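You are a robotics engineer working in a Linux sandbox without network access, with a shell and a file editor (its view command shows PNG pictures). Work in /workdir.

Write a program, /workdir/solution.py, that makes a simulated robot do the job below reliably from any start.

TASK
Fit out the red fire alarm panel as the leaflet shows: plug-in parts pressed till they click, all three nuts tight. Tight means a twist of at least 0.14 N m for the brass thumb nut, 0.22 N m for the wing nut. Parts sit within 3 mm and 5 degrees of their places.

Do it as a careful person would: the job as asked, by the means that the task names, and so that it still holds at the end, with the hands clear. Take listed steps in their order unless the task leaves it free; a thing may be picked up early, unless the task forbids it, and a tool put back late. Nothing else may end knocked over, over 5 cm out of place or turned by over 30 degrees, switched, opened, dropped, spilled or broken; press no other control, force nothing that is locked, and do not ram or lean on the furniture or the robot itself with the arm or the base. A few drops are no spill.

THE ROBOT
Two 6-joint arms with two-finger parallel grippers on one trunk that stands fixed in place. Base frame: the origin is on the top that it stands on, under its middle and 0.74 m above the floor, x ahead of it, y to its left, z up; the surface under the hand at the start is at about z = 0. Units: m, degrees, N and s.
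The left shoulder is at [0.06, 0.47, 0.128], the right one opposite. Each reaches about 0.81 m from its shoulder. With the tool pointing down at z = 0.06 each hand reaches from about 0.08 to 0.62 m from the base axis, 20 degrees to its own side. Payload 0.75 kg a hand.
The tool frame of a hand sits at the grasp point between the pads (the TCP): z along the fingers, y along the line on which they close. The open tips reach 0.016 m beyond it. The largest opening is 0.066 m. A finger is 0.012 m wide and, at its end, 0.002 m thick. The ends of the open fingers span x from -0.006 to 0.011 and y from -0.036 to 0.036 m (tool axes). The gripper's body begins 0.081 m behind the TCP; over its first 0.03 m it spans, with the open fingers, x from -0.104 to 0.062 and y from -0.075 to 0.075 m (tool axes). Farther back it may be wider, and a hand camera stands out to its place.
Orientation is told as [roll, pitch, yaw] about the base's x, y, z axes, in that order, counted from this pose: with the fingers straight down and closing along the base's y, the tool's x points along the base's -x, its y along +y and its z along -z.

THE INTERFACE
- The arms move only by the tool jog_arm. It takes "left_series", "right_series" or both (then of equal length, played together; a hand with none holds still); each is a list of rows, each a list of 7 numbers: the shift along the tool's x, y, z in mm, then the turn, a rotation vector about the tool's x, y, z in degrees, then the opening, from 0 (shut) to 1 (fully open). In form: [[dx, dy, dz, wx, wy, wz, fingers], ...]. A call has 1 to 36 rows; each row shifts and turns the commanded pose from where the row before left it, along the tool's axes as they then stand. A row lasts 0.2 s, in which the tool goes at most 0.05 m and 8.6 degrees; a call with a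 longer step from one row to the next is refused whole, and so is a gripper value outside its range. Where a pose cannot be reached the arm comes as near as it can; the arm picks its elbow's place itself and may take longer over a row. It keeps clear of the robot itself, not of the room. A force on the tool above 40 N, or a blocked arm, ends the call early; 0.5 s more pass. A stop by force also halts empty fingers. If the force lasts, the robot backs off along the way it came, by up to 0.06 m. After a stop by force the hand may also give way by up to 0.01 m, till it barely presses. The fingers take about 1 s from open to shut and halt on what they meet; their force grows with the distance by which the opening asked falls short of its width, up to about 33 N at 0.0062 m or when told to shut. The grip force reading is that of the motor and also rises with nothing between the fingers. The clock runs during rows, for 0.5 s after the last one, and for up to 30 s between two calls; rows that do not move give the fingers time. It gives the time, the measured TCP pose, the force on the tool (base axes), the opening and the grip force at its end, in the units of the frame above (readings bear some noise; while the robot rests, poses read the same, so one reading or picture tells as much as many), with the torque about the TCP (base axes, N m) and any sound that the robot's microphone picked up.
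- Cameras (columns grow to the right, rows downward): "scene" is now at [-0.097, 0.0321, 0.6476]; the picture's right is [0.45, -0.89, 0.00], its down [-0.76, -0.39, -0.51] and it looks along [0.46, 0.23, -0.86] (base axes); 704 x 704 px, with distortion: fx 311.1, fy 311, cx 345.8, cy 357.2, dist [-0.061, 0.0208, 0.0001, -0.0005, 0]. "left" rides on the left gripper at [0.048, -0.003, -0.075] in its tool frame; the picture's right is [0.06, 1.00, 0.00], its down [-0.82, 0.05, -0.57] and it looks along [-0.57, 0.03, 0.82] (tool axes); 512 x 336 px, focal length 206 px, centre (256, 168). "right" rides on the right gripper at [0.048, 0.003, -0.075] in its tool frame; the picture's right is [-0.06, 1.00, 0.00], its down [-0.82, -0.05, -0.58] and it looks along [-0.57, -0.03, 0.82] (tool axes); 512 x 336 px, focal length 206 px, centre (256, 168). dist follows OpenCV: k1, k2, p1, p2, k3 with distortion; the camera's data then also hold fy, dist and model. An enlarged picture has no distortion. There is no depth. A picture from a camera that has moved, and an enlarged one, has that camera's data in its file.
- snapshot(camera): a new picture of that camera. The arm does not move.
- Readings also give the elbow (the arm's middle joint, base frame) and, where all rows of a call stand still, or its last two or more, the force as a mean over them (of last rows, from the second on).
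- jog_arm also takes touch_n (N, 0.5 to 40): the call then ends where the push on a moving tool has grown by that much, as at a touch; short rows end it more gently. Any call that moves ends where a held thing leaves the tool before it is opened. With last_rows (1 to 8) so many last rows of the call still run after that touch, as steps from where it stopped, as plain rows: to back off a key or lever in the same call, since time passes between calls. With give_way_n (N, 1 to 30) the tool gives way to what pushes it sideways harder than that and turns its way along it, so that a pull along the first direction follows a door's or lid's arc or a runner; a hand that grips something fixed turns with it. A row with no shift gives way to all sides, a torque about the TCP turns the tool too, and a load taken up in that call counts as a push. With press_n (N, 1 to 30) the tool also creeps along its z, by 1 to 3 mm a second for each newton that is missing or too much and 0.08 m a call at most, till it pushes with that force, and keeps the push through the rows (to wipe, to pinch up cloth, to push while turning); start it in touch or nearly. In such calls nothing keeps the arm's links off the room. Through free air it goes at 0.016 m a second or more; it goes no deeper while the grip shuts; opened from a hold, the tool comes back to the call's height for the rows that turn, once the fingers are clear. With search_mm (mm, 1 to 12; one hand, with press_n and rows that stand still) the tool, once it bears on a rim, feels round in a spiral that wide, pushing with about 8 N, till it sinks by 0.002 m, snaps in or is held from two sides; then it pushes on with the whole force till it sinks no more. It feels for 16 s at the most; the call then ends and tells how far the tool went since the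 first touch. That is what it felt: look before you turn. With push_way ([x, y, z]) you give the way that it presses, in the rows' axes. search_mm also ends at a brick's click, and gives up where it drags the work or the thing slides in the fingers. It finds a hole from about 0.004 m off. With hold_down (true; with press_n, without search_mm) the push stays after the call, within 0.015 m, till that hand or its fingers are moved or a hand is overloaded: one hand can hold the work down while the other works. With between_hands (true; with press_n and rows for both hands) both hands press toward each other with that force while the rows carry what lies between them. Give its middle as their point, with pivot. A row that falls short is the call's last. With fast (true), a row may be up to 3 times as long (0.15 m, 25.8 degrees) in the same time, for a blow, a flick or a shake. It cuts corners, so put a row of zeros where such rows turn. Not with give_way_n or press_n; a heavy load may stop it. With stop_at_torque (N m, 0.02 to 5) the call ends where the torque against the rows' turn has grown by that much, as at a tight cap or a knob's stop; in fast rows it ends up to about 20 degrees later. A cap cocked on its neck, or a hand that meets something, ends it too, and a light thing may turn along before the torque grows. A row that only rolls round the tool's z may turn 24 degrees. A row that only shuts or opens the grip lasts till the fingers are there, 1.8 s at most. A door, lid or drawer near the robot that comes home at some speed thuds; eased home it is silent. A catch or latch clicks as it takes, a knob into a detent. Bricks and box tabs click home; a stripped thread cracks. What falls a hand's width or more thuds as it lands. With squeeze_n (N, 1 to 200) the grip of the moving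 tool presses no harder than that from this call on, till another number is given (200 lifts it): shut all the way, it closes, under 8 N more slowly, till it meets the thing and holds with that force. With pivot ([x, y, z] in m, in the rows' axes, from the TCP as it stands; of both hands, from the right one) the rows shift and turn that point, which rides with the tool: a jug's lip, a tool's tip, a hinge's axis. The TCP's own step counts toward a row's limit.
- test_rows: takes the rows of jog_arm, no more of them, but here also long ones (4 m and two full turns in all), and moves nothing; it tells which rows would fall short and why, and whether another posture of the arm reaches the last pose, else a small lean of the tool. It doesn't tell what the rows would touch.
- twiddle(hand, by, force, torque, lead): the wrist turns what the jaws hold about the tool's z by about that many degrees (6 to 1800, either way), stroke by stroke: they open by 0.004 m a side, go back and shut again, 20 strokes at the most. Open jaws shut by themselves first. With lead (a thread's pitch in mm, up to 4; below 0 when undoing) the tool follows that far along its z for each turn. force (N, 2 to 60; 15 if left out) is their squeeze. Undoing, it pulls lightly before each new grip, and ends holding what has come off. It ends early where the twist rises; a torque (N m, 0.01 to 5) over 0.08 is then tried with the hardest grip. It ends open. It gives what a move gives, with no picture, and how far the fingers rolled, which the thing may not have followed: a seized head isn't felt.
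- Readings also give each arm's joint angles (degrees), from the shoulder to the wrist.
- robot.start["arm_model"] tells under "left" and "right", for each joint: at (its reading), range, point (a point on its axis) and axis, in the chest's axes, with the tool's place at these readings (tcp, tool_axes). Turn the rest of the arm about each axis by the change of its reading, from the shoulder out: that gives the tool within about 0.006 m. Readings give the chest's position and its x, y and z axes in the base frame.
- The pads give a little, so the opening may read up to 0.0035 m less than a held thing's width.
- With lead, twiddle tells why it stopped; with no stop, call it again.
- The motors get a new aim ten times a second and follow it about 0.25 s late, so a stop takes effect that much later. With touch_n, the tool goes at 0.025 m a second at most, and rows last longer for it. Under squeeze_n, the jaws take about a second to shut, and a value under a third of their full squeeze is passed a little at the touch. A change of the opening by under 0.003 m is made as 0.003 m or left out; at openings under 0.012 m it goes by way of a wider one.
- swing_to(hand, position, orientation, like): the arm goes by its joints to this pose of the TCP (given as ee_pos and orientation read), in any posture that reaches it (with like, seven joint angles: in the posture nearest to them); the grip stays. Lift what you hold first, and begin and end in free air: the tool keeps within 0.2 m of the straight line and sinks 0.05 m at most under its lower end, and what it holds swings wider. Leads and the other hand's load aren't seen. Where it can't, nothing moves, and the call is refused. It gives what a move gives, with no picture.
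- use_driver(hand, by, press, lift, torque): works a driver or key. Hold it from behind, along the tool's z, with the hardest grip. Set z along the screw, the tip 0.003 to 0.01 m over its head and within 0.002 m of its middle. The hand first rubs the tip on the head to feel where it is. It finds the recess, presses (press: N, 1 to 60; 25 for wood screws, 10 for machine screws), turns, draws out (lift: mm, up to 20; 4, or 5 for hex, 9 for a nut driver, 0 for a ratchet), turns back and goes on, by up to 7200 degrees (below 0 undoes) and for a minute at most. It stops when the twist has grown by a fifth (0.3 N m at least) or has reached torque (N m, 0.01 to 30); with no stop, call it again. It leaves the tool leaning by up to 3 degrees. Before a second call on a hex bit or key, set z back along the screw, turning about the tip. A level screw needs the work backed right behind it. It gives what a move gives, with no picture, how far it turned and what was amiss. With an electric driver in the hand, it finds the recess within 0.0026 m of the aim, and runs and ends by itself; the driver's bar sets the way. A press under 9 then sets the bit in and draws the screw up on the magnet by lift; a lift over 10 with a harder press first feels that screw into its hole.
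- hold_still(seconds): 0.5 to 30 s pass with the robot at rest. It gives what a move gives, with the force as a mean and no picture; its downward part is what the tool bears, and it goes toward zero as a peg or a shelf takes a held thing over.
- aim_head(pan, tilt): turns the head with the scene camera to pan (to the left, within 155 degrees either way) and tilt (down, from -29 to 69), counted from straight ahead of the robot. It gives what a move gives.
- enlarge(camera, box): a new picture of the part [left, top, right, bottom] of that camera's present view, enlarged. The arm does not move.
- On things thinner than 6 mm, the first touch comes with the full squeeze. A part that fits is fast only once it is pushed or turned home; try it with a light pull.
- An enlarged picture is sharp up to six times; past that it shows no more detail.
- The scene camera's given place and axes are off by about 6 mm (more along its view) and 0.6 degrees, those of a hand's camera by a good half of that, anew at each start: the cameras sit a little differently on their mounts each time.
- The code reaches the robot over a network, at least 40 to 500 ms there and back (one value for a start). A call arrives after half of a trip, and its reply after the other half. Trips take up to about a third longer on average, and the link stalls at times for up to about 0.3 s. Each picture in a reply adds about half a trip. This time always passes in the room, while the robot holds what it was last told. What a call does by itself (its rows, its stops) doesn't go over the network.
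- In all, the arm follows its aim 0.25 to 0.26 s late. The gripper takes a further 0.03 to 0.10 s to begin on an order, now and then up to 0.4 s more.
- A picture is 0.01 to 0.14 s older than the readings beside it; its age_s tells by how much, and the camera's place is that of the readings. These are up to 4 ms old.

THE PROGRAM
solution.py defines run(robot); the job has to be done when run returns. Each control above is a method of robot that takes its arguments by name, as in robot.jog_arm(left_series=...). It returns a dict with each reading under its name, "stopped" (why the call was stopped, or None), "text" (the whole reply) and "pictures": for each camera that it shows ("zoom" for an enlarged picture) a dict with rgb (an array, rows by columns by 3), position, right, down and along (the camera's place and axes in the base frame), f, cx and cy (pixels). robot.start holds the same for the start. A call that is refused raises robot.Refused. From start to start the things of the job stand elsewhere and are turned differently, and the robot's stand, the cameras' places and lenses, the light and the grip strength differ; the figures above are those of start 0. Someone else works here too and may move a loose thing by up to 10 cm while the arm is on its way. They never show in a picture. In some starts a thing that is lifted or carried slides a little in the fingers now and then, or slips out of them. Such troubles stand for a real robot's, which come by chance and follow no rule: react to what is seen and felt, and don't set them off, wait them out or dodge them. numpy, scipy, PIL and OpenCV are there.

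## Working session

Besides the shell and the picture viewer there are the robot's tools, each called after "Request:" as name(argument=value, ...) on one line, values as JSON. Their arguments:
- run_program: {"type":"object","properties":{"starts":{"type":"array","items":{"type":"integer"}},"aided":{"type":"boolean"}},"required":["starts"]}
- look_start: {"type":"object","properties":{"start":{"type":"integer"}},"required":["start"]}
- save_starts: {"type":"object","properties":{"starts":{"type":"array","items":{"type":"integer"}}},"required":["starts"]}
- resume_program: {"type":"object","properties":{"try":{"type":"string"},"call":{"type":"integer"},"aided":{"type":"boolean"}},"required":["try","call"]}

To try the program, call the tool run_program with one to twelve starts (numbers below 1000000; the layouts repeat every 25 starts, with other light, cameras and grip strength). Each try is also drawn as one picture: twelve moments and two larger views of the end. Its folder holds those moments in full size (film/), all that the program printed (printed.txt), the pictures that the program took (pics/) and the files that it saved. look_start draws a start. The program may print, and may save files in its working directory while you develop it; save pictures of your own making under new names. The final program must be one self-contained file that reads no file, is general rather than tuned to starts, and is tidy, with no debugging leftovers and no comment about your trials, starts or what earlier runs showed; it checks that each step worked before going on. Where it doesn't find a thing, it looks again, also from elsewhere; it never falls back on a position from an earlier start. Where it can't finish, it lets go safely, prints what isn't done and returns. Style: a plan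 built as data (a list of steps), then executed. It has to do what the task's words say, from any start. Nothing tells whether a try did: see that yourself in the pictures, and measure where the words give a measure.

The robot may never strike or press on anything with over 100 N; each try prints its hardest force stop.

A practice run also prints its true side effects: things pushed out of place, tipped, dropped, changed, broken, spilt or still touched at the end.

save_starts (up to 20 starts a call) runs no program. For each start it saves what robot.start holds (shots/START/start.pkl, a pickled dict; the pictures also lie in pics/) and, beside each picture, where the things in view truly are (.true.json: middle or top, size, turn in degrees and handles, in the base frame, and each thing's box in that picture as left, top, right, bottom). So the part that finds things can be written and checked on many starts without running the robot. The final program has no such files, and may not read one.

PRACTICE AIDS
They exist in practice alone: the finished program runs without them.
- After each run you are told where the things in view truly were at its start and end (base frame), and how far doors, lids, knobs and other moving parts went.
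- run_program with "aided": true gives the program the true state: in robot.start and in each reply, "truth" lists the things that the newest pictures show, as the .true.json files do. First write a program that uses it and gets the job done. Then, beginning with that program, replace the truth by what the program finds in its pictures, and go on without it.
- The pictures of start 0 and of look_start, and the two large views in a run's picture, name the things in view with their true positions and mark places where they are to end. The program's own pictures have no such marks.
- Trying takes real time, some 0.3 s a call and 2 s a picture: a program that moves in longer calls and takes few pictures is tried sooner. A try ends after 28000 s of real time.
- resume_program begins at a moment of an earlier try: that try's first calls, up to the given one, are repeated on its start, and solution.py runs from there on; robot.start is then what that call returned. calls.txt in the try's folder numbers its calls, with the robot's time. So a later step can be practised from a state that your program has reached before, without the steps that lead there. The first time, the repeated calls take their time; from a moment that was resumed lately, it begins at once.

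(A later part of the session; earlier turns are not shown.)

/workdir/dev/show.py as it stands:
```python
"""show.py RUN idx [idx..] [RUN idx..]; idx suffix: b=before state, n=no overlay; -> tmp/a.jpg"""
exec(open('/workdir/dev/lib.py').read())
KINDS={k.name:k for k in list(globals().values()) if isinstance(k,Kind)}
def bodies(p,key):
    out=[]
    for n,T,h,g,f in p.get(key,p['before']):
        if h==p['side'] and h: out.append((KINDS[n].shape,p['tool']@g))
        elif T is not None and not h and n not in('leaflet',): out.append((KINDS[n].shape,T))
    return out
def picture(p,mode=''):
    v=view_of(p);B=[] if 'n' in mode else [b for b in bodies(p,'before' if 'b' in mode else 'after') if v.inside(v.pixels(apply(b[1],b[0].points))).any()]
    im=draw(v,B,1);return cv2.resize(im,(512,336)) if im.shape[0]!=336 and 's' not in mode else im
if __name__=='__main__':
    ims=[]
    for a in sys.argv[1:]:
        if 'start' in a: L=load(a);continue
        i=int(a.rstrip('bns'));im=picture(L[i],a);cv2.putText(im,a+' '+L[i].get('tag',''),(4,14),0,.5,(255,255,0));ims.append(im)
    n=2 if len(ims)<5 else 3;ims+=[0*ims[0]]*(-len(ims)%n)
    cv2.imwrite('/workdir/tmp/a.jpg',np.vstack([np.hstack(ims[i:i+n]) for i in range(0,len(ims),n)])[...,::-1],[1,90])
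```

```bash
cd /workdir && for k in 0 1 2 3 4 5 6 7 8 9 10 11; do echo "== $k"; grep -E "STEP|TROUBLE|FAILED|survey #|FLIP|crack" runs/017_start$k/trace.txt | cut -c1-150; done
```

```text
== 0
 survey #9 missing ['circuit board', 'mat', 'board rest', 'strap', 'battery', 'battery']
 survey #39 missing []
STEP 16 battery 0.0134s
STEP 17 battery 0.0214s
STEP 18 strap 0.0273s
STEP 19 wing nut 0.0324s
TROUBLE the fingers did not get round the wing nut #76 [0.5, 0.51, 0.53]
TROUBLE the wing nut is not where it was #81 [0.29, 0.27, 0.27, 0.28]
TROUBLE the wing nut is not where it was #88 [0.05, 0.06, 0.07, 0.05]
TROUBLE the wing nut is not where it was #90 [0.11, 0.11, 0.11, 0.1]
 survey #100 missing []
TROUBLE the wing nut is not where it was #104 [0.37, 0.38, 0.38, 0.25]
FAILED 19
== 1
 survey #9 missing ['circuit board', 'mat', 'board rest', 'strap', 'battery', 'battery']
 survey #39 missing []
STEP 0 circuit board 0.0118s
STEP 5 yellow plug 0.0190s
   marks None [  0.  -8. -10. -16.] FLIP
STEP 7 card 0.0317s
TROUBLE the card is not where it was #71 [0.22, 0.22, 0.13, 0.18]
STEP 9 relay 0.0484s
TROUBLE the relay is not where it was #87 [0.15, 0.12, 0.13, 0.12]
 survey #97 missing []
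TROUBLE the relay did not enter its seat #109 [0.67]
== 2
 survey #9 missing ['circuit board', 'mat', 'board rest', 'strap', 'battery', 'battery']
 survey #39 missing []
STEP 0 circuit board 0.0111s
STEP 9 relay 0.0180s
TROUBLE the relay did not enter its seat #64 [0.68]
STEP 11 buzzer 0.0354s
TROUBLE the buzzer is not where it was #74 [0.09, 0.11, 0.11, 0.09]
TROUBLE the buzzer is not where it was #76 [0.14, 0.12, 0.12, 0.22]
 survey #86 missing []
STEP 12 fuse 0.0477s
   marks None [  0.   0. -10. -10.] FLIP
== 3
 survey #9 missing ['circuit board', 'mat', 'board rest', 'strap', 'battery', 'battery']
 survey #39 missing []
STEP 0 circuit board 0.0124s
STEP 8 card 0.0193s
STEP 10 relay 0.0315s
STEP 13 fuse 0.0475s
== 4
 survey #9 missing ['circuit board', 'mat', 'board rest', 'strap', 'battery', 'battery']
 survey #39 missing ['relay']
STEP 14 display 0.0100s
STEP 15 power supply 0.0164s
STEP 16 battery 0.0255s
STEP 17 battery 0.0298s
STEP 18 strap 0.0344s
STEP 19 wing nut 0.0384s
TROUBLE the panel is not where it was #94 [0.19, 0.21, 0.2]
 survey #104 missing ['relay']
TROUBLE the panel is not where it was #106 [0.0]
 survey #116 missing []
TROUBLE the right arm was stopped: stopped in row 22 (right hand): the held thing left the tool; the commanded pose is now the measured one #116 [0.5,
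TROUBLE the wing nut is not where it was #119 [0.06, 0.13, 0.11, 0.11]
TROUBLE the wing nut is not where it was #121 [0.34, 0.34, 0.34, 0.34]
FAILED 19
== 5
 survey #9 missing ['circuit board', 'mat', 'board rest', 'strap', 'battery', 'battery']
 survey #39 missing []
STEP 0 circuit board 0.0115s
STEP 1 thumb nut 0.0193s
STEP 2 thumb nut 0.0467s
TROUBLE the thumb nut is not in its seat #85 [0.17, 0.61, 0.29, 0.65]
TROUBLE the panel is not where it was #91 [0.21]
TROUBLE the right arm was stopped: stopped in row 3 (right hand): the force on the tool passed its limit at 40 N (the readings are from after the stop
 survey #101 missing []
TROUBLE no way to handle the thumb nut #103 [0.23, 0.77, 0.39]
 survey #113 missing []
TROUBLE no way to handle the thumb nut #115 [0.21, 0.74, 0.4]
FAILED 2
STEP 6 white plug 0.0783s
 survey #125 missing []
   marks None [  0.  -9. -10. -19.] FLIP
TROUBLE the right arm was stopped: stopped in row 7 (right hand): the force on the tool passed its limit at 40 N (the readings are from after the stop
TROUBLE the fingers did not get round the white plug #147 [0.58, 0.58, 0.58, 0.56]
TROUBLE the fingers did not get round the white plug #149 [0.53, 0.53, 0.53, 0.49]
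TROUBLE the fingers did not get round the white plug #151 [0.42, 0.42, 0.38, 0.42]
TROUBLE the fingers did not get round the white plug #157 [0.44, 0.44, 0.44, 0.42]
FAILED 6
== 6
 survey #9 missing ['circuit board', 'mat', 'board rest', 'strap', 'battery', 'battery']
 survey #39 missing []
STEP 14 display 0.0104s
STEP 15 power supply 0.0189s
STEP 16 battery 0.0266s
STEP 17 battery 0.0307s
STEP 18 strap 0.0350s
STEP 19 wing nut 0.0387s
TROUBLE the wing nut is not where it was #95 [0.23, 0.33, 0.24, 0.24]
 survey #105 missing []
TROUBLE the wing nut did not enter its seat #113 [0.63]
TROUBLE the panel is not where it was #121 [0.0]
 survey #131 missing []
TROUBLE the left arm was stopped: stopped in row 21 (left hand): the force on the tool passed its limit at 52 N (the readings are from after the stop)
TROUBLE the left arm was stopped: stopped in row 5 (left hand): the force on the tool passed its limit at 46 N (the readings are from after the stop);
FAILED 19
== 7
 survey #9 missing ['circuit board', 'mat', 'board rest', 'strap', 'battery', 'battery']
 survey #39 missing []
STEP 0 circuit board 0.0113s
STEP 3 orange plug 0.0173s
TROUBLE the orange plug is not where it was #50 [0.09, 0.1, 0.19, 0.16]
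 survey #60 missing []
   marks None [10.  5.  0. -6.] FLIP
STEP 7 card 0.0288s
TROUBLE the fingers did not get round the card #75 [0.75, 0.72]
STEP 11 buzzer 0.0361s
STEP 14 display 0.0414s
== 8
 survey #9 missing ['circuit board', 'mat', 'board rest', 'strap', 'battery', 'battery']
 survey #39 missing []
STEP 0 circuit board 0.0100s
STEP 2 thumb nut 0.0153s
STEP 12 fuse 0.0370s
TROUBLE the fuse is not where it was #66 [0.22, 0.26, 0.16, 0.27]
 survey #76 missing []
STEP 14 display 0.0519s
TROUBLE the left arm was stopped: stopped in row 9 (left hand): the force on the tool passed its limit at 45 N (the readings are from after the stop);
TROUBLE the left arm was stopped: stopped in row 8 (left hand): the force on the tool passed its limit at 40 N (the readings are from after the stop);
TROUBLE the display is stuck in its socket #108 [0.77]
TROUBLE the left arm was stopped: stopped in row 7 (left hand): the force on the tool passed its limit at 45 N (the readings are from after the stop);
TROUBLE the left arm was stopped: stopped in row 5 (left hand): the force on the tool passed its limit at 48 N (the readings are from after the stop);
FAILED 14
== 9
 survey #9 missing ['circuit board', 'mat', 'board rest', 'strap', 'battery', 'battery']
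 survey #39 missing []
STEP 0 circuit board 0.0113s
STEP 9 relay 0.0182s
   marks None [10. 10.  0.  0.] FLIP
TROUBLE the left arm was stopped: None #53 [0.64]
STEP 10 relay 0.0280s
   marks None [ 0.  0. -5. -5.] FLIP
   marks None [  0.   0. -10. -10.] FLIP
STEP 18 strap 0.0418s
TROUBLE the strap is not in its seat #87 [0.37, 0.39, 0.35, 0.37]
TROUBLE the strap is not in its seat #99 [0.24, 0.21, 0.2, 0.23]
TROUBLE the strap is not in its seat #108 [0.17, 0.16, 0.2, 0.21]
== 10
 survey #9 missing ['circuit board', 'mat', 'board rest', 'strap', 'battery', 'battery']
 survey #39 missing ['board rest']
STEP 0 circuit board 0.0117s
STEP 3 orange plug 0.0179s
STEP 4 blue plug 0.0285s
   marks None [ 10.   0. -14.  -8.] FLIP
STEP 5 yellow plug 0.0388s
   marks None [  0.  -6. -10. -16.] FLIP
STEP 6 white plug 0.0514s
== 11
 survey #9 missing ['circuit board', 'mat', 'board rest', 'strap', 'battery', 'battery']
 survey #39 missing []
STEP 0 circuit board 0.0109s
TROUBLE the circuit board did not enter its seat #47 [0.71]
TROUBLE the circuit board did not enter its seat #50 [0.71]
STEP 7 card 0.0222s
TROUBLE the fingers did not get round the card #62 [0.74, 0.68]
STEP 8 card 0.0322s
STEP 11 buzzer 0.0362s
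TROUBLE the buzzer did not enter its seat #84 [0.71]
STEP 15 power supply 0.0414s
```

```bash
cd /workdir && python3 dev/show.py 017_start0 68 69 70 74 74n 75 76 77 78
```

```text
(no output)
```

View /workdir/tmp/a.jpg

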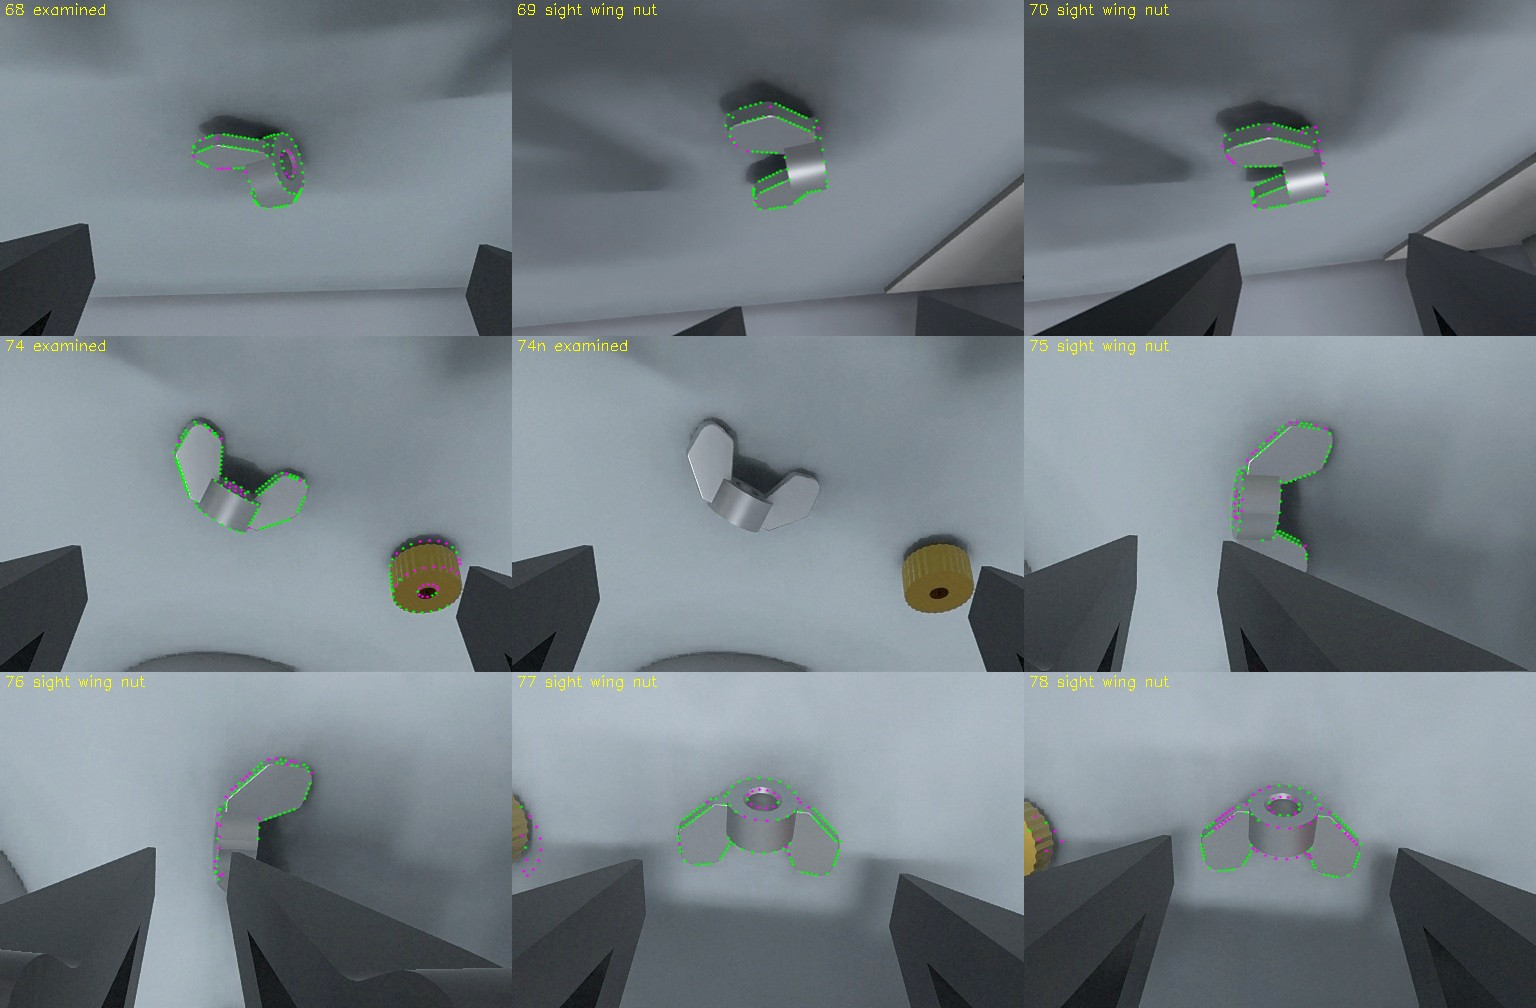

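```bash
cd /workdir && cat src/j_planning.py
```

```text
# ---------------------------------------------------------------------------
# Planning: which hand takes a thing how, and where it is set down for a new grasp if one will not do.
# ---------------------------------------------------------------------------

ROOM_BLOCKS = blocks(np.eye(4), spans([(-500, 1000, -1500, 1500, -100, 0), (735, 1000, -1500, 1500, 0, 1000),
                                       span(-30, 0, 140, 100, 60, 700)]))
EASY_LOW, EASY_HIGH = np.array([[-170, -100, 29, -125, 15, -168], [170, 68.5, 148, 125, 120, 168]]) * DEG
EASE = np.array([10, 6, 30, 70, 20, 25]) * DEG
UNEASE = np.array([1, 1, 3, 2, 1, 1])
MOST_TILT = 50 * DEG
HOVER = 0.04
SPARE_OPENING = 7
COST_OF_SETTING_DOWN = 3.0


def obstacles(things):
    """A thing that is out of sight counts where it was last seen."""
    lost = [blocks(t.last_seen, t.kind.hull) for t in things if t.T is None and t.last_seen is not None]
    return np.vstack([ROOM_BLOCKS, ROBOT_BLOCKS, *(thing.blocks for thing in placed(things)), *lost])


def opening_for(width):
    """How far the fingers open, in millimetres, to take or leave something so wide."""
    return min(max(width + SPARE_OPENING, 13), FULL_OPENING / MM)


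def tilts(tools):
    return np.arccos(np.clip(-tools[..., 2, 2], -1, 1))


def squared(T):
    """The turn that keeps a thing's lowest face down, and level."""
    axis = np.abs(T[2, :3]).argmax()
    up, across = np.sign(T[2, axis]) * np.eye(3)[axis], np.eye(3)[axis - 2]
    return pose(axes=np.array([across, np.cross(up, across), up]))


def posture_cost(q):
    room = np.nan_to_num(np.minimum(q - EASY_LOW, EASY_HIGH - q), nan=-1)
    return np.where((room > 0).all(-1), np.maximum(1 - room / EASE, 0) ** 2 @ UNEASE, np.inf)


def reach_cost(arm, tools):
    """How ill these poses, and those above them, suit an arm."""
    return sum(posture_cost(joint_angles(arm.shoulder, shift(z=z) @ tools)) for z in (0, HOVER)) + (tilts(tools) / MOST_TILT) ** 2


def crowding_cost(tools, widths, fixed, least=0.5 * MM, rises=(0, 0.015, HOVER)):
    """How near the hand comes to other things on its way down to these poses; what lies beneath it counts less."""
    beneath = (fixed[:, 3:5].min(1) > 0.045) & (fixed[:, 2] + fixed[:, 5] < 0.02)
    gap, lowest = np.zeros((2, len(tools)))
    for width in np.unique(widths):
        boxes, these = hand_boxes(width, opening_for(width)), widths == width
        gap[these] = np.min([clearance(blocks(shift(z=z) @ tools[these], boxes), fixed[~beneath]) for z in rises], 0)
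        lowest[these] = clearance(blocks(tools[these], boxes), fixed[beneath])
    free, gap = (gap > least) & (lowest > least - 0.5 * MM), np.minimum(gap, lowest + 3 * MM)
    return np.where(free, 2.5 * np.maximum(1 - gap / (5 * MM), 0) ** 2 + 0.5 * (1 - gap / FAR_ENOUGH), np.inf)


@functools.lru_cache(maxsize=None)
def grasps_of(kind):
    """The tool's poses in a thing's own frame, the widths gripped there, and the cost of each grasp."""
    rows = []
    for axis, width, spots in kind.grips:
        for spot, angle, flip, depth in itertools.product(spots, range(0, 360, 15), (1, -1)[:2 if kind.turns == 1 or axis == 2 else 1],
                                                          (4, 2.5) if kind is WING_NUT else (2.5, 1, -0.5)):
            y = flip * np.eye(3)[axis]
            z = rotation(y * angle * DEG) @ np.eye(3)[axis - 1]
            tool = pose(np.multiply(spot, MM), np.c_[np.cross(y, z), y, z])
            tool = tool @ shift(-PAD_MIDDLE, 0, depth * MM - TIP)
            rows.append((tool, width, 0.15 * (4 - depth) + 1.5 * norm(spot[:2]) * MM / kind.size.max()))
    tools, widths, costs = map(np.array, zip(*rows))
    own = blocks(np.eye(4), kind.hull)
    free = np.array([clearance(blocks(tool[None], hand_boxes(w + 1, opening_for(w))), own)[0] > 0 for tool, w in zip(tools, widths)])
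    return tools[free], widths[free], costs[free]


def clear_spots(things, kind):
    """Spots where a thing can be set down, within reach of both hands and of each."""
    grid = np.array(list(itertools.product(np.arange(0.08, 0.5, 0.02), np.arange(-0.4, 0.41, 0.02), [0])))
    whole_case = [blocks(t.T, spans([span(0, 0, 300, 220, 0, 30)])) for t in placed(things) if t.kind is CASE]
    radius, fixed = norm(kind.size[:2]) / 2 + 4 * MM, np.vstack([obstacles(things), *whole_case])
    grid[:, 2] = [ground_at(things, point) for point in grid]
    probes = np.array([pose(point) for point in grid])
    rim = np.array(circle(0, 0, 2 * radius, 0, 8))
    level = [point[2] < 8 * MM and all(abs(ground_at(things, point + p) - point[2]) < MM for p in rim) for point in grid]
    cost = np.where(level, 0.0, np.inf)
    for weight, spare, low in ((np.inf, 0, 2), (2, 15, 8), (1, 35, 15), (0.5, 80, 45)):
        side = 2 * (radius / MM + spare)
        cost += np.where(clearance(blocks(probes, spans([span(0, 0, side, side, low, 150)])), fixed) > 0, 0, weight)
    spots = []
    for wish in ((0.17, 0), (0.2, 0), (0.22, 0.15), (0.22, -0.15)):
        best = np.argmin(cost + np.linalg.norm((grid[:, :2] - wish) * (5, 20), axis=1))
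        spots += [grid[best]] * bool(np.isfinite(cost[best]))
        cost[np.linalg.norm(grid - grid[best], axis=1) < 0.05] = np.inf
    return spots


class Route:
    """The cheapest chain of grasps that takes a thing from where it is to its seat or, with no seat, out of the way.

    With askew, it may begin with a grasp that is not square to the thing's faces and serves only to fetch it."""

    def __init__(self, arms, things, thing, seat=None, tilt_cost=0, shunned=(), askew=False):
        self.arms, self.thing, self.kind, self.shunned = arms, thing, thing.kind, shunned
        self.others = [t for t in things if t is not thing]
        self.fixed = obstacles(self.others)
        self.tools, self.widths, self.own_cost = grasps_of(self.kind)
        self.skewed = np.zeros(len(self.tools), bool)
        lying = shift(z=max(0, ground_at(self.others, thing.middle) - apply(thing.T, self.kind.corners)[:, 2].min())) @ thing.T
        if thing.holder:
            self.add_grasps(inverse(thing.grasp)[None], [thing.width], [0], thing.askew)
        elif askew:
            self.add_skewed_grasps(lying)
        self.held = np.arange(len(self.tools)) < bool(thing.holder)
        self.least_gaps = np.where(self.held, -1.5 * MM, 0.5 * MM)
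        self.seat, self.stations, self.station_costs = seat, [], np.zeros((0, len(arms), len(self.tools)))
        self.seat_costs = np.full((len(arms), len(self.tools)), np.inf)
        if thing.holder:
            self.first_costs = self.seat_costs.copy()
            self.first_costs[arms.index(thing.holder), 0] = 0
        else:
            self.first_costs, variants = self.site_costs(lying, as_found=True)
        if seat is not None:
            self.seat_costs = self.site_costs(seat)[0] + np.where(self.skewed, np.inf, tilt_cost * (tilts(self.tools) / (45 * DEG)) ** 2)
        self.solve()
        if self.cost > COST_OF_SETTING_DOWN + 1 + self.first_costs.min():
            self.add_stations()
        self.works = bool(np.isfinite(self.cost))
        self.arm, self.width, self.askew = arms[self.first[0]], self.widths[self.first[1]], self.skewed[self.first[1]]
        if not thing.holder:
            self.grasp = inverse(self.kind.likenesses[variants[self.first]] @ self.tools[self.first[1]])

    def add_grasps(self, tools, widths, costs, skewed):
        self.tools, self.widths, self.own_cost = np.vstack([tools, self.tools]), np.r_[widths, self.widths], np.r_[costs, self.own_cost]
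        self.skewed = np.r_[np.full(len(tools), skewed), self.skewed]

    def add_skewed_grasps(self, T):
        """Adds grasps from every side that a hand can reach, with the fingertips clear of the ground."""
        angles = list(itertools.product(range(0, 360, 10), range(-48, 49, 8), (-24, -12, 0, 12, 24)))
        axes, corners = Rotation.from_euler("ZYX", angles, degrees=True).as_matrix() @ TOOL_DOWN, apply(T, self.kind.corners)
        for axis, _, spots in self.kind.grips:
            skews = np.arccos(np.minimum(np.abs(axes[:, :, 1] @ T[:3, axis]), 1)) * (self.kind.turns < 3 or axis == 2)
            for spot in apply(T, np.multiply(spots, MM)):
                tools = np.array([pose(spot, R) for R in axes]) @ shift(-PAD_MIDDLE, 0, 2.5 * MM - TIP)
                widths = 2 * np.ceil(np.abs(axes[:, :, 1] @ (corners - spot).T).max(1) / MM)
                slope, heel = np.abs(axes[:, 2, 1]) * (widths / 2 + 5.5) * MM, np.abs(axes[:, 2, 0]) * 5.5 * MM
                tips = np.maximum(spot[2] - 2 * MM, corners[:, 2].min() + slope + heel + 1.5 * MM)
                tools[:, 2, 3] += tips - (spot[2] - 2 * MM)
                keep = (skews < 40 * DEG) & (widths < 58) & (tilts(tools) < MOST_TILT) & (tips + slope - heel < corners[:, 2].max() - 3 * MM)
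                keep[keep] = np.isfinite(np.min([reach_cost(arm, tools[keep]) for arm in self.arms], 0))
                self.add_grasps(inverse(T) @ tools[keep], widths[keep], 2 + (skews[keep] / (15 * DEG)) ** 2, True)

    def turning_cost(self, T):
        """A thing that is held askew cannot be turned over."""
        return np.where(self.skewed & (T[2, :3] @ self.thing.T[2, :3] < 0.8), np.inf, 0)

    def site_costs(self, T, as_found=False):
        """The cost of each grasp for each arm at a pose of the thing, and which of its likenesses that is for."""
        tools = (T @ self.kind.likenesses)[:, None] @ self.tools
        costs = np.full((len(self.arms), *tools.shape[:2]), np.inf)
        upright = tilts(tools) < (MOST_TILT if T[2, 3] < 0.07 else 80 * DEG) + 8 * DEG * self.held
        for cost, arm in zip(costs, self.arms):
            cost[upright] = reach_cost(arm, tools[upright])
            if as_found:
                cost[upright] += 0.15 * np.nan_to_num(np.abs(joint_angles(arm.shoulder, tools[upright]) - arm.joints)).max(1)
            for shunned_arm, tool in self.shunned:
                cost += 2.0 * (shunned_arm is arm) * (np.abs(tools - tool)[..., :3, :] * (1, 1, 1, 10) < 0.35).all((-1, -2))
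        usable = np.isfinite(costs).any(0)
        grasp = np.nonzero(usable)[1]
        costs[:, usable] += crowding_cost(tools[usable], self.widths[grasp], self.fixed, self.least_gaps[grasp])
        return costs.min(1) + self.own_cost + self.turning_cost(T), costs.argmin(1)

    def add_stations(self):
        """Adds places to set the thing down; those that the route uses are then weighed with the things round them."""
        kind, tables, spots = self.kind, [], clear_spots(self.others, self.kind)
        now = squared(self.thing.T)
        for rest in [UPRIGHT] + [now] * int(now[2, 2] < 0.5) + [ON_FRONT] * int(now[2, 2] < -0.5):
            lying = kind.resting(rest, 0, 0, 0)
            tools = (lying @ kind.likenesses)[:, None] @ self.tools
            variant, grasp = np.nonzero(tilts(tools) < MOST_TILT + 8 * DEG * self.held)
            low = crowding_cost(tools[variant, grasp], self.widths[grasp], ROOM_BLOCKS[:1], self.least_gaps[grasp], (0,))
            variant, grasp, low = (a[np.isfinite(low)] for a in (variant, grasp, low))
            for spot, yaw in itertools.product(spots, range(0, 360 // (kind.turns if rest is UPRIGHT else 1), 30)):
                place = pose(spot) @ turn(z=yaw * DEG)
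                table = np.full(self.seat_costs.shape, np.inf)
                for row, arm in zip(table, self.arms):
                    np.minimum.at(row, grasp, reach_cost(arm, place @ tools[variant, grasp]) + low)
                self.stations.append(place @ lying)
                tables.append(table + self.own_cost + self.turning_cost(lying))
        if self.thing.holder and self.seat is None:
            self.stations.append(self.thing.T)
            tables.append(self.site_costs(self.thing.T)[0] + 6)
        self.station_costs, weighed = np.array(tables).reshape(-1, *self.seat_costs.shape), set()
        for _ in range(40):
            unweighed = set(self.solve()) - weighed
            if not unweighed:
                break
            for i in unweighed:
                self.station_costs[i] = np.maximum(self.station_costs[i], self.site_costs(self.stations[i])[0])
            weighed |= unweighed

    def solve(self):
        """Works back from the seat; gives the numbers of the stations on the best route."""
        holding, levels = self.seat_costs, []
        for _ in range(0 if not self.stations else 1 if self.seat is None else 2):
            onward = (self.station_costs + (0 if self.seat is None else holding)).reshape(len(self.stations), -1)
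            via = self.station_costs + (onward.min(1) + COST_OF_SETTING_DOWN)[:, None, None]
            levels.append((np.where(via.min(0) < self.seat_costs, via.argmin(0), -1), onward.argmin(1)))
            holding = np.minimum(self.seat_costs, via.min(0))
        total = self.first_costs + holding
        self.cost, self.first = total.min(), np.unravel_index(total.argmin(), total.shape)
        state, used = self.first, []
        for choice, onward in reversed(levels):
            if choice[state] < 0:
                break
            used.append(choice[state])
            state = np.unravel_index(onward[used[-1]], total.shape)
        self.station = self.stations[used[0]] if used else None
        return used

    def next_pose(self):
        """Where the held thing goes next, turned as suits the hand best."""
        T = self.seat if self.station is None else self.station
        return T @ self.kind.likenesses[self.site_costs(T)[1][self.first]]


class Wrench:
    """The arm that turns a nut on its stud from above, and the first and last angles of its wrist."""

    def __init__(self, arms, others, nut):
        self.nut, (self.width, height, inset) = nut, (15, 3.2, 1.5) if nut.kind is WING_NUT else (20, 7.2, 0.7)
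        self.grasp, self.sweep = pose((0, 0, height * MM + TIP), TOOL_DOWN) @ shift(-inset * MM), round(nut.kind.size[0] / MM)
        choices, angles = [], np.linspace(EASY_LOW[5], EASY_HIGH[5], 23) * 0.98
        for arm in arms:
            q = joint_angles(arm.shoulder, nut.T @ self.grasp)
            ease = reach_cost(arm, nut.T @ self.grasp @ turn(z=-q[5])) if np.isfinite(q).all() else np.inf
            if np.isfinite(ease):
                tools = np.array([nut.T @ self.grasp @ turn(z=a - q[5]) for a in angles])
                free = np.isfinite(crowding_cost(tools, np.full(len(tools), self.sweep), obstacles(others), MM, (0,)))
                runs = [[a for a, _ in run] for clear, run in itertools.groupby(zip(angles, free), lambda p: p[1]) if clear]
                choices += [(ease - 0.2 * len(run), arm, run[0], run[-1]) for run in runs if run[-1] - run[0] > 2.2 * math.pi / nut.kind.turns]
        if not choices:
            raise Trouble(f"the {nut.kind.name} cannot be turned")
        _, self.arm, self.first, self.last = min(choices, key=lambda c: c[0])

    def start(self):
        """The tool's pose at which the next stroke begins."""
        wrist = joint_angles(self.arm.shoulder, self.nut.T @ self.grasp)[5]
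        begin = self.first + (wrist - self.first) % (2 * math.pi / self.nut.kind.turns)
        return self.nut.T @ turn(z=wrist - begin) @ self.grasp


def fingertip_on(arms, others, thing):
    """The arm with which shut fingers can bear on the middle of a seated thing's top, and its tool in the thing's frame."""
    top = thing.T @ shift(z=thing.kind.size[2])
    tools = np.array([top @ turn(z=yaw * DEG) @ turn(y=pitch * DEG) @ pose(axes=TOOL_DOWN) @ shift(-PAD_MIDDLE, 0, -TIP)
                      for yaw in range(0, 360, 15) for pitch in (0, -10, 10, -20, 20, -30, 30)])
    costs = np.array([reach_cost(arm, tools) for arm in arms]) + 10 * tilts(tools) ** 2
    costs += crowding_cost(tools, np.zeros(len(tools), int), obstacles(others))
    if not np.isfinite(costs.min()):
        raise Trouble(f"the {thing.kind.name} cannot be pressed")
    arm, tool = np.unravel_index(costs.argmin(), costs.shape)
    return arms[arm], inverse(thing.T) @ tools[tool]


def overlook(arm, point, things):
    """A pose of the tool from which its camera sees the bench round a point from above, or None."""
    tools = np.array([pose(point) @ turn(z=yaw * DEG) @ turn(y=pitch * DEG) @ pose(axes=TOOL_DOWN) @ shift(z=-0.19)
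                      for yaw in range(0, 360, 15) for pitch in (-30, -15, 0, 15, 30)])
    cost = posture_cost(joint_angles(arm.shoulder, tools)) + 2 * tilts(tools) + np.abs(tools[:, 0, 1])
    cost[clearance(blocks(tools, hand_boxes(0, 66) + np.r_[0, 0, 0, [0.015] * 3]), obstacles(things)) < 6 * MM] = np.inf
    return tools[cost.argmin()] if np.isfinite(cost.min()) else None


def viewpoint(arm, thing, others, near):
    """A pose of the tool, not far from some joints, from which its camera sees a thing's telling faces aslant."""
    tools = []
    for yaw, pitch, slant, away in itertools.product(range(0, 360, 15), (-45, -25, 0, 25), (18, 38), (0.15, 0.2)):
        R = turn(z=yaw * DEG) @ turn(y=pitch * DEG) @ pose(axes=TOOL_DOWN)
        sight = np.array([-math.sin(slant * DEG), 0, math.cos(slant * DEG)])
        tools.append(pose(thing.middle) @ R @ pose(-arm.mount[:3, 3] - (away + thing.kind.size.max() / 3) * sight))
    tools = np.array(tools)
    eyes, q = (tools @ arm.mount)[:, :3, 3], joint_angles(arm.shoulder, tools)
    sights = unit(thing.middle - eyes)
    telling = np.abs(sights @ thing.T[:3, thing.kind.turns:3] if thing.kind.marked and thing.kind.turns < 3 else sights[:, 2:]).min(1)
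    cost = posture_cost(q) + 0.3 * np.nan_to_num(np.abs(q - near)).max(1) + 8 * np.linalg.norm(eyes - thing.middle, axis=1)
    cost += 8 * np.maximum(0.55 - telling, 0) + 3 * np.abs(sights[:, 2] + 0.8)
    roomy = hand_boxes(0, 66) + np.r_[0, 0, 0, [0.01] * 3]
    order = np.argsort(cost)[:min(60, np.isfinite(cost).sum())]
    order = order[clearance(blocks(tools[order], roomy), obstacles([thing, *others])) > 6 * MM][:15]
    if not len(order):
        raise Trouble(f"the {thing.kind.name} cannot be looked at")
    spots = apply(thing.T, thing.kind.middle + 0.35 * thing.kind.size * list(itertools.product((-1, 0, 1), repeat=3)))
    for i in order:
        view = View(arm.lens, tools[i] @ arm.mount)
        cost[i] += 6 * np.mean(view.cast(view.pixels(spots), bodies_near(others, thing.middle))[0] < view.depth(spots))
    return tools[order[cost[order].argmin()]]


def carried_blocks(arm, jaws, load):
    """The room that a hand needs, with what it holds, while its fingers go to an opening."""
    own = blocks(np.eye(4), hand_boxes(*sorted(round(width / MM) for width in (jaws, arm.opening))))
    return own if load is None else np.vstack([own, blocks(load.grasp, load.kind.hull)])


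def moved(own, T):
    return np.c_[apply(T, own[:, :3]), own[:, 3:6], (T[:3, :3] @ own[:, 6:].reshape(-1, 3, 3)).reshape(-1, 9)]


def headroom(arm, T, own, fixed):
    """The least rise over a pose at which the hand has room all round."""
    rises = np.arange(0, 0.125, 0.008)
    tools = np.array([shift(z=z) @ T for z in rises])
    within_reach = np.logical_and.accumulate(np.isfinite(posture_cost(joint_angles(arm.shoulder, tools))) | (rises == 0))
    gap = clearance(np.array([moved(own, tool) for tool in tools[within_reach]]), fixed)
    return rises[np.argmax(np.minimum(gap, 11 * MM) - 0.04 * rises[within_reach])]


def travel_path(arm, goal, own, fixed):
    """Joints that take the hand clear of everything to the goal."""
    roomy = own + np.r_[0, 0, 0, [4 * MM] * 3, [0] * 9]

    def carried(q):
        return moved(roomy, tool_pose(arm.shoulder, q))

    def ways_out(q):
        T, lowest = tool_pose(arm.shoulder, q), corners_of(carried(q))[..., 2].min()
        inward = unit((arm.shoulder[:3, 3] - T[:3, 3]) * (1, 1, 0))
        poses = [pose(back * inward + max(height - lowest, 0.01) * UP) @ T for height in (0.06, 0.1, 0.16) for back in (0, 0.03, 0.08)]
        above = [p for p in joint_angles(arm.shoulder, np.array(poses)) if np.isfinite(posture_cost(p))]
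        above.append(q + np.array([0, -1, 0, 0, 1, 0]) * max(0.12 - lowest, 0.02) / 0.5)
        return [[q], *([q, p] for p in above), *([q, p, np.r_[p[0], -5 * DEG, 100 * DEG, 0, 85 * DEG, p[5]]] for p in above)]

    @functools.lru_cache(maxsize=None)
    def tightness(a, b):
        a, b = np.array(a), np.array(b)
        samples = [a + t * (b - a) for t in np.linspace(0, 1, 2 + int(np.abs((b - a) * (20, 20, 15, 8, 8, 5)).max()))]
        gaps_along = clearance(np.array([carried(q) for q in samples]), fixed)
        return max(0.0, min(gaps_along[0], gaps_along[-1]) - gaps_along.min() - MM)

    def length(stops):
        return sum(0.15 + np.abs((b - a) * (1.5, 3, 2, 1, 1, 1)).max() for a, b in itertools.pairwise(stops))

    best, least = None, 8 * MM
    for stops in sorted((out + back[::-1] for out in ways_out(arm.joints) for back in ways_out(goal)), key=length):
        worst = max(tightness(tuple(a), tuple(b)) for a, b in itertools.pairwise(stops))
        if worst < least:
            best, least = stops, worst
        if least == 0:
            break
    if best is None:
        raise Trouble(f"no clear way for the {arm.side} arm")
    return [q for a, b in itertools.pairwise(best) for q in [*arm.sweep(b, a), b]]
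```

```bash
cd /workdir && sed -n 1,75p src/c_models.py; grep -n -A22 "def wing_nut\|^WING_NUT" src/c_models.py | head -60; cat src/h_clearance.py
```

```text
# ---------------------------------------------------------------------------
# The things of the job. A part's origin is the middle of its underside as it sits in the panel.
# ---------------------------------------------------------------------------

RED, PINK, BLACK, SLATE = (150, 40, 38), (170, 85, 85), (24, 22, 24), (62, 62, 65)
WHITE, GREY, STEEL, BRASS = (215, 215, 215), (128, 132, 136), (110, 105, 105), (150, 115, 30)
ORANGE, BLUE, YELLOW, GREEN = (205, 100, 30), (50, 100, 190), (200, 160, 30), (45, 115, 65)
UNLINED = dict(rims=(False, False), sides=False)
TOP_RIM = dict(rims=(False, True), sides=False)

STUDS = ((-114, 79), (74, 7))
PINS = ((-114, 3), (74, 71))
TALL_STUD = (-32, -62)

UPRIGHT, ON_FRONT, ON_SIDE, ON_HEAD = np.eye(4), turn(x=90 * DEG), turn(y=90 * DEG), turn(x=180 * DEG)


def spans(rows):
    """Middles and half sizes of boxes given as (x from, x to, y from, y to, z from, z to) in millimetres."""
    ends = np.array(rows, float).reshape(-1, 3, 2) * MM
    return np.c_[ends.mean(2), np.abs(ends[..., 1] - ends[..., 0]) / 2]


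def span(x, y, length, width, low, high):
    return x - length / 2, x + length / 2, y - width / 2, y + width / 2, low, high


class Kind:
    """What all things of one sort share.

    tint: brightness, red less green and green less blue, against the bench's, and how much the first may vary.
    hull: the boxes that it fills. turns: how many times it looks alike in a full turn about its z.
    rests: the ways it may lie, the usual one first. grips: (axis, width, spots) by which it may be held.
    marks: solids that tell the faces of a plain block apart. close: its solids for close views, if they differ."""

    def __init__(self, name, solids, tint, hull=None, turns=1, rests=(UPRIGHT,), grips=(), marks=(), close=(), spacing=1.5):
        self.name, self.tint, self.turns, self.rests, self.grips = name, np.array(tint), turns, rests, grips
        self.shape, self.marked = Shape(solids, spacing), bool(marks)
        self.close = Shape([*(close or solids), *marks], spacing) if marks or close else self.shape
        self.middle, self.size = self.shape.middle, self.shape.size
        self.hull = np.r_[self.middle, self.size / 2][None] if hull is None else spans(hull)
        self.likenesses = np.array([turn(z=2 * math.pi * i / turns) for i in range(turns)])
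        self.corners = np.vstack([solid.corners for solid in solids])

    def resting(self, axes, x, y, ground):
        """The pose with these axes whose middle is over a spot, and whose lowest corner is on the ground."""
        R = axes[:3, :3]
        return pose(np.r_[(x, y) - (R @ self.middle)[:2], ground - (self.corners @ R[2]).min()], R)


def finger_solids(opening, margin=0.0):
    solids = []
    for side in (-1, 1):
        def section(z, back, front, thick):
            inner = opening / 2 + 0.1 + (16 - z) * 0.095
            corners = ((back - margin, -margin), (front + margin, -margin),
                       (front + margin, thick + margin), (back - margin, thick + margin))
            return [(x, side * (inner + y), z) for x, y in corners]
        tip, knee = section(16 + margin, -1, 9.1, 1.7), section(-34, -18.3, 19, 18.85)
        solids.append(Solid(tip, knee, BLACK, rims=(True, False), sides=(0, 2)))
        if margin:
            solids += [Solid(knee, section(-48, -22, 31, 22), BLACK),
                       Solid(section(-48, -22, 31, 22), section(-62, -24, 31, 22), BLACK)]
    return solids


@functools.lru_cache(maxsize=None)
def finger_screen(opening):
    return Shape(finger_solids(opening, 1.0), 50)


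def case_kind():
    rim, faint_rim = (collar(0, 0, 300, 220, 1, 29.8, 3, RED, bevel=1.2, sides=sides) for sides in ((1, 2), False))
    solids = box(0, 0, 296, 216, 0, 6, PINK, **UNLINED)
    hull = [span(0, 0, 300, 220, 0, 6), span(*TALL_STUD, 6, 6, 6, 84), span(113, -60, 27, 39.5, 6, 42),
170:def wing_nut_kind():
171-    solids = rod(0, 0, 15, 0, 8.1, STEEL, corners=20) + rod(0, 0, 6.7, -0.02, 8.12, (40, 40, 40), corners=12, sides=False)
172-    wing = ((5, 1), (9.7, 1), (17.85, 8.9), (17.1, 16.3), (15.4, 18.2), (8.9, 17.1), (5, 8.3))
173-    solids += [Solid(*([(side * x, y, z) for x, z in wing] for y in (-1.6, 1.6)), STEEL, 0.5) for side in (-1, 1)]
174-    hull = [span(0, 0, 15, 15, 0, 8), span(-12.8, 0, 9.6, 3, 3, 18), span(12.8, 0, 9.6, 3, 3, 18)]
175-    rests = (ON_FRONT, *(turn(y=a * DEG) @ ON_FRONT for a in (-17, 17)), turn(x=115 * DEG), UPRIGHT)
176-    return Kind("wing nut", solids, (-0.15, -0.03, -0.01, 0.5), hull, 2, rests, spacing=1.0,
177-                grips=((0, 35.5, ((0, 0, 12),)), (1, 15, ((0, 0, 5),)), (2, 8, ((0, 0, 4),))))
178-
179-
180-def display_kind():
181-    solids = box(0, 0, 48.2, 64, 8, 22, WHITE, 0.6) + box(0, 0, 43.3, 59.2, 21, 22.1, (45, 45, 47), **TOP_RIM)
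182-    solids += box(0, 19.1, 37.1, 14.6, 21, 22.2, (130, 180, 125), **TOP_RIM) + box(0, -32, 40, 0.4, 12, 20, GREEN)
183-    for y, colour in ((2.4, (200, 55, 50)), (-8.9, YELLOW), (-20.2, (50, 170, 85))):
184-        solids += rod(-14.1, y, 7.4, 21, 22.2, colour, corners=10, **TOP_RIM)
185-    solids += box(0, 0, 22, 34, 0, 8, BLACK, **UNLINED)
186-    return Kind("display", solids, (-0.2, 0, 0.02, 0.7), [span(0, 0, 48, 64, 8, 22), span(0, 0, 22, 34, 0, 8)], spacing=2.0,
187-                grips=((0, 48, ((0, 0, 14), (0, -18, 14), (0, 18, 14))),))
188-
189-
190-def supply_kind():
191-    solids = box(0, 0, 37.8, 79.8, 0, 46.2, (130, 132, 132), 0.5)
192-    for i in range(-4, 5):
# ---------------------------------------------------------------------------
# Clearance. A block is a row of numbers: middle, half size, and a 3 x 3 matrix of axes.
# ---------------------------------------------------------------------------

FAR_ENOUGH = 12 * MM
PAD_MIDDLE, TIP = 4.3 * MM, 16 * MM


def blocks(T, boxes):
    """Boxes carried by one or many poses."""
    T = T[..., None, :, :]
    middles = (T[..., :3, :3] @ boxes[..., :3, None])[..., 0] + T[..., :3, 3]
    return np.concatenate([middles, np.broadcast_to(boxes[..., 3:], middles.shape),
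                           np.broadcast_to(T[..., :3, :3].reshape(*T.shape[:-2], 9), (*middles.shape[:-1], 9))], -1)


@functools.lru_cache(maxsize=None)
def hand_boxes(narrow, wide):
    """The room that the hand needs while its fingers move between two openings, given in millimetres."""
    rows = [(-40, 40, -80, 80, -78, -115), (28, 70, -18, 18, -64, -104), (-120, -36, -28, 28, -100, -169),
            (-45, 45, -50, 50, -112, -245)]
    for side in (-1, 1):
        for near, far in itertools.pairwise((0, 3, 8, 15, 25, 37, 50)):
            rows.append((-0.6 - 0.346 * far, 9.6 + 0.198 * far, side * (narrow / 2 + 0.095 * near),
                         side * (wide / 2 + 1.9 + 0.44 * far), 16 - near, 16 - far))
        rows.append((-26, 33, side * (narrow / 2 + 4), side * (wide / 2 + 32), -34, -81))
    return spans(rows)


def extents(group):
    return (np.abs(group[..., 6:].reshape(*group.shape[:-1], 3, 3)) @ group[..., 3:6, None])[..., 0]


def gaps(a, b):
    """The distance between the blocks of each pair, or somewhat less; below nothing where they overlap."""
    axes = a[:, 6:].reshape(-1, 3, 3).transpose(0, 2, 1)
    R, t = axes @ b[:, 6:].reshape(-1, 3, 3), axes @ (b[:, :3] - a[:, :3])[..., None]
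    size, ha, hb = np.abs(R), a[:, 3:6, None], b[:, None, 3:6]
    i, j = [1, 2, 0], [2, 0, 1]
    of_a = np.abs(t) - ha - (size * hb).sum(2, keepdims=True)
    of_b = np.abs((t * R).sum(1, keepdims=True)) - hb - (size * ha).sum(1, keepdims=True)
    of_both = (np.abs(t[:, j] * R[:, i] - t[:, i] * R[:, j]) - ha[:, i] * size[:, j] - ha[:, j] * size[:, i]
               - hb[..., i] * size[..., j] - hb[..., j] * size[..., i])
    of_both = np.where(size < 0.999, of_both / np.sqrt(np.maximum(1 - R ** 2, 1e-3)), -1.0)
    return np.maximum.reduce([g.max((1, 2)) for g in (of_a, of_b, of_both)])


def clearance(moving, fixed):
    """For each set of moving blocks, the least distance from the fixed ones, counted up to FAR_ENOUGH."""
    least = np.full(len(moving), FAR_ENOUGH)
    reach, size = extents(moving) + FAR_ENOUGH, extents(fixed)
    low, high = moving[..., :3] - reach, moving[..., :3] + reach
    for block, below, above in zip(fixed, fixed[:, :3] - size, fixed[:, :3] + size):
        if len(moving) and (low.min((0, 1)) < above).all() and (high.max((0, 1)) > below).all():
            which, piece = np.nonzero(((low < above) & (high > below)).all(2))
            np.minimum.at(least, which, gaps(moving[which, piece], np.broadcast_to(block, (len(which), len(block)))))
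    return least


def corners_of(group):
    signs = np.array(list(itertools.product((-1, 1), repeat=3)))
    return group[:, None, :3] + (signs * group[:, None, 3:6]) @ group[:, 6:].reshape(-1, 3, 3).transpose(0, 2, 1)
```

```bash
cd /workdir && awk '/STEP 19/{f=1} f' runs/017_start0/trace.txt | cut -c1-180 | sed -n 70,125p; python3 dev/show.py 017_start0 79 80 81 82 83 84 85 86 87
```

```text
   432s l n=1 d=[ 0.5 -0.6 -6. ] err=[ 0.8 -0.5  1.  -0.2 -0.3 -0.1] F=[ 0.6 -2.7  5.4]   
   433s l n=1 d=[-0.   0.2 -3.3] err=[ 0.7 -0.2  0.8 -0.1 -0.3 -0.2] F=[ 1.2 -2.2  5.5]   
   434s l n=1 d=[ 0.   0.3 -0.3] err=[ 0.7  0.1  0.5 -0.1 -0.3 -0.2] F=[-0.5 -1.6  5.5]   
   grip 0 -> 34.7 32.9 moved [-0.   0.1 -0.3 -0.   0.3  0.4] 
   438s l n=5 d=[ 0.8 -0.2 39.8] err=[ 0.8 -0.2 -0.2  0.  -0.2  0. ] F=[-1.4  0.6 -7.3]   
  held #79 [0.59] [-0.1 -0.2  0.5 -0.1 -1.4 -0.2] o=34.7
 route wing nut l station  cost 6.1 w=35.5 cpu 37
 * set_down
   442s l n=5 d=[33.9 55.1 -4.3] err=[-0.  -0.8  1.2 -0.4  0.1 -0. ] F=[  3.5 -12.8  -2.6]   
   443s swing moved [-0.  -0.1 -0.1] bias was [-0.   0.2 -0.1  0.2  0.2 -0.2] 
  held #80 [0.53, 0.43, 0.43, 0.43, 0.44, 0.44] [-0.  -0.   0.1 -0.1 -0.  -0.1] o=34.7
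   446s l n=3 d=[ -0.6   0.4 -23.1] err=[-0.6 -0.5 -0.1 -0.2  0.3 -0. ] F=[ 0.3 -2.2  5.7]   
   447s l n=1 d=[ 1.   0.8 -4. ] err=[ 0.4  0.3 -0.5  0.3 -0.2  0.2] F=[ 0.5 -0.1  5.1]   
   448s l n=1 d=[-0.4 -0.3 -3.4] err=[ 0.1  0.   0.1 -0.  -0.1 -0.1] F=[ 0.6 -3.6 10.5]   
   450s l n=1 d=[ 0.5 -0.2 -0.5] err=[ 0.5 -0.2  1.7 -0.2 -0.2 -0.4] F=[ 0.4 -5.4 12.1]   
   451s l n=1 d=[ 0.3 -0.4 -0.2] err=[ 0.8 -0.6  1.5 -0.3 -0.2 -0.3] F=[ 0.  -4.6 10.8]   
   452s l n=1 d=[ 0.2 -0.2  0.2] err=[ 1.  -0.7  2.  -0.3 -0.3 -0.3] F=[ 0.7 -3.8 11.4]   
   453s l n=1 d=[ 0.  -0.1  0. ] err=[ 1.  -0.9  1.7 -0.3 -0.1 -0.2] F=[1.4 1.5 6.2]   
  let go [ 0.   0.  -0.2 -0.5 -0.2 -0.3]
   455s l n=1 d=[-0.2  0.1  0.2] err=[-0.2  0.1  0.2 -0.  -0.   0.1] F=[ 0.  -1.5 -1.7]   
   grip 42 -> 42.6 0.0 moved [ 0.   0.   0.1  0.  -0.   0. ] 
   458s l n=5 d=[ 0.2 -0.3 40.9] err=[ 0.2 -0.3  0.9 -0.2  0.   0.4] F=[ 0.2  0.9 -7.9]   
 route wing nut l seat  cost 3.6 w=35.5 cpu 37
 * pick
   466s l n=30 d=[ 4.6 -0.3 -3.5] err=[ 0.4 -0.3  0.9 -0.3 -0.4 -0.3] F=[ 1.8 -2.   4.4]   
   467s swing moved [-0.1  0.5  0. ] bias was [ 0.   0.1  0.1 -0.1  0.1 -0. ] 
TROUBLE the wing nut is not where it was #81 [0.29, 0.27, 0.27, 0.28]
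 * recover
   469s l n=1 d=[ 0.4  0.3 -0.3] err=[ 0.4  0.3 -0.3  0.1 -0.2 -0.2] F=[ 2.1 -1.3 -1.3]   
   471s l n=5 d=[ 0.1  0.3 29. ] err=[ 0.1  0.3 -1.  -0.2 -0.4 -0. ] F=[-1.1 -1.1 -7.7]   
 route wing nut l seat  cost 3.1 w=35.5 cpu 37
 * examine
   475s l n=10 d=[ 31.8 -30.2 -32.5] err=[ 0.5  0.3  0.2  0.2 -0.1 -0.3] F=[ 1.5 -1.8  5.3]   
   476s swing moved [-0.1  0.1 -0.2] bias was [-0.  -0.   0.1 -0.1 -0.1 -0.1] 
  sight #83 [0.59, 0.59, 0.25] [ 1.  -2.9  0.3 14.4  0.7  1.8] at [162.1 116.1   7.8] low 0.3
 route wing nut r station  cost 6.6 w=8.0 cpu 38
   485s l n=28 d=[ 37.3 410.2 244. ] err=[-0.7 -0.1  0.1  0.1 -0.3 -0.1] F=[8.3 0.1 6.5]   
   486s swing moved [-0.1 -0.2 -0.1] bias was [ 0.   0.2 -0.1 -0.1  0.1 -0. ] 
 * pick
   492s r n=24 d=[ -85.   617.3 -239.6] err=[-1.2 -0.2  0.   0.1 -0.   0.1] F=[ -4.3 -20.2  -0.5]   
   494s swing moved [-0.4 -0.4  1.3] bias was [-0.1  0.1 -0.2 -0.   0.1  0. ] 
  sight #84 [0.68, 0.68, 0.68] [ 0.6 -2.1  0.4  4.1 -2.  -2.5] at [162.7 114.    8.3] low 0.5
   496s r n=3 d=[  2.3  -2.1 -22.1] err=[ 0.4  0.1 -0.6 -0.1  0.1  0.1] F=[ 5.1 23.5 -1.9]   
  sight #85 [0.59, 0.59, 0.59] [ 0.1  0.2 -0.3  1.9  0.3  0.3] at [162.8 114.2   7.9] low 0.2
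   498s r n=1 d=[-0.5 -1.1 -4. ] err=[-0.3 -0.4 -1.4 -0.3 -0.   0.1] F=[ 3.6 24.  -2.9]   
   500s r n=1 d=[ 0.2  1.1 -4.8] err=[ 0.   0.6  1.8  0.2 -0.1 -0.2] F=[ 4.4 21.3 -2.6]   
   501s r n=1 d=[ 0.4 -0.7 -5.2] err=[ 0.4 -0.2  1.9  0.4 -0.2  0. ] F=[1.4 4.1 5.5]   
   502s r n=1 d=[-0.4 -0.1 -4.7] err=[ 0.1 -0.4  0.5  0.5 -0.  -0.2] F=[ -3.9 -19.7   0.5]   
   grip 0 -> 8.6 32.8 moved [-1.2  0.8  0.5 -0.3 -0.1  0.3] 
   510s r n=5 d=[-0.1 -1.3 37.9] err=[-0.1 -1.3 -2.1 -0.1 -0.   0. ] F=[ 0.3 -1.  -8.5]   
  held #86 [0.59] [-0.3  0.4 -0.7  0.1 -0.7 -0.5] o=8.6
 route wing nut r station  cost 6.0 w=8.0 cpu 39
 * set_down
   514s r n=6 d=[  -3.  -172.3   -9.6] err=[-0.4 -1.   0.4  0.1 -0.3  0. ] F=[ 2.9 13.7 -4.2]   
   515s swing moved [ 0.1 -0.1  0.3] bias was [-0.1 -0.  -0.   0.1 -0.2 -0. ] 
  held #87 [0.48, 0.32, 0.33, 0.37, 0.31, 0.38] [ 0.  -0.1  0.   0.5 -0.3 -0.1] o=8.6
```

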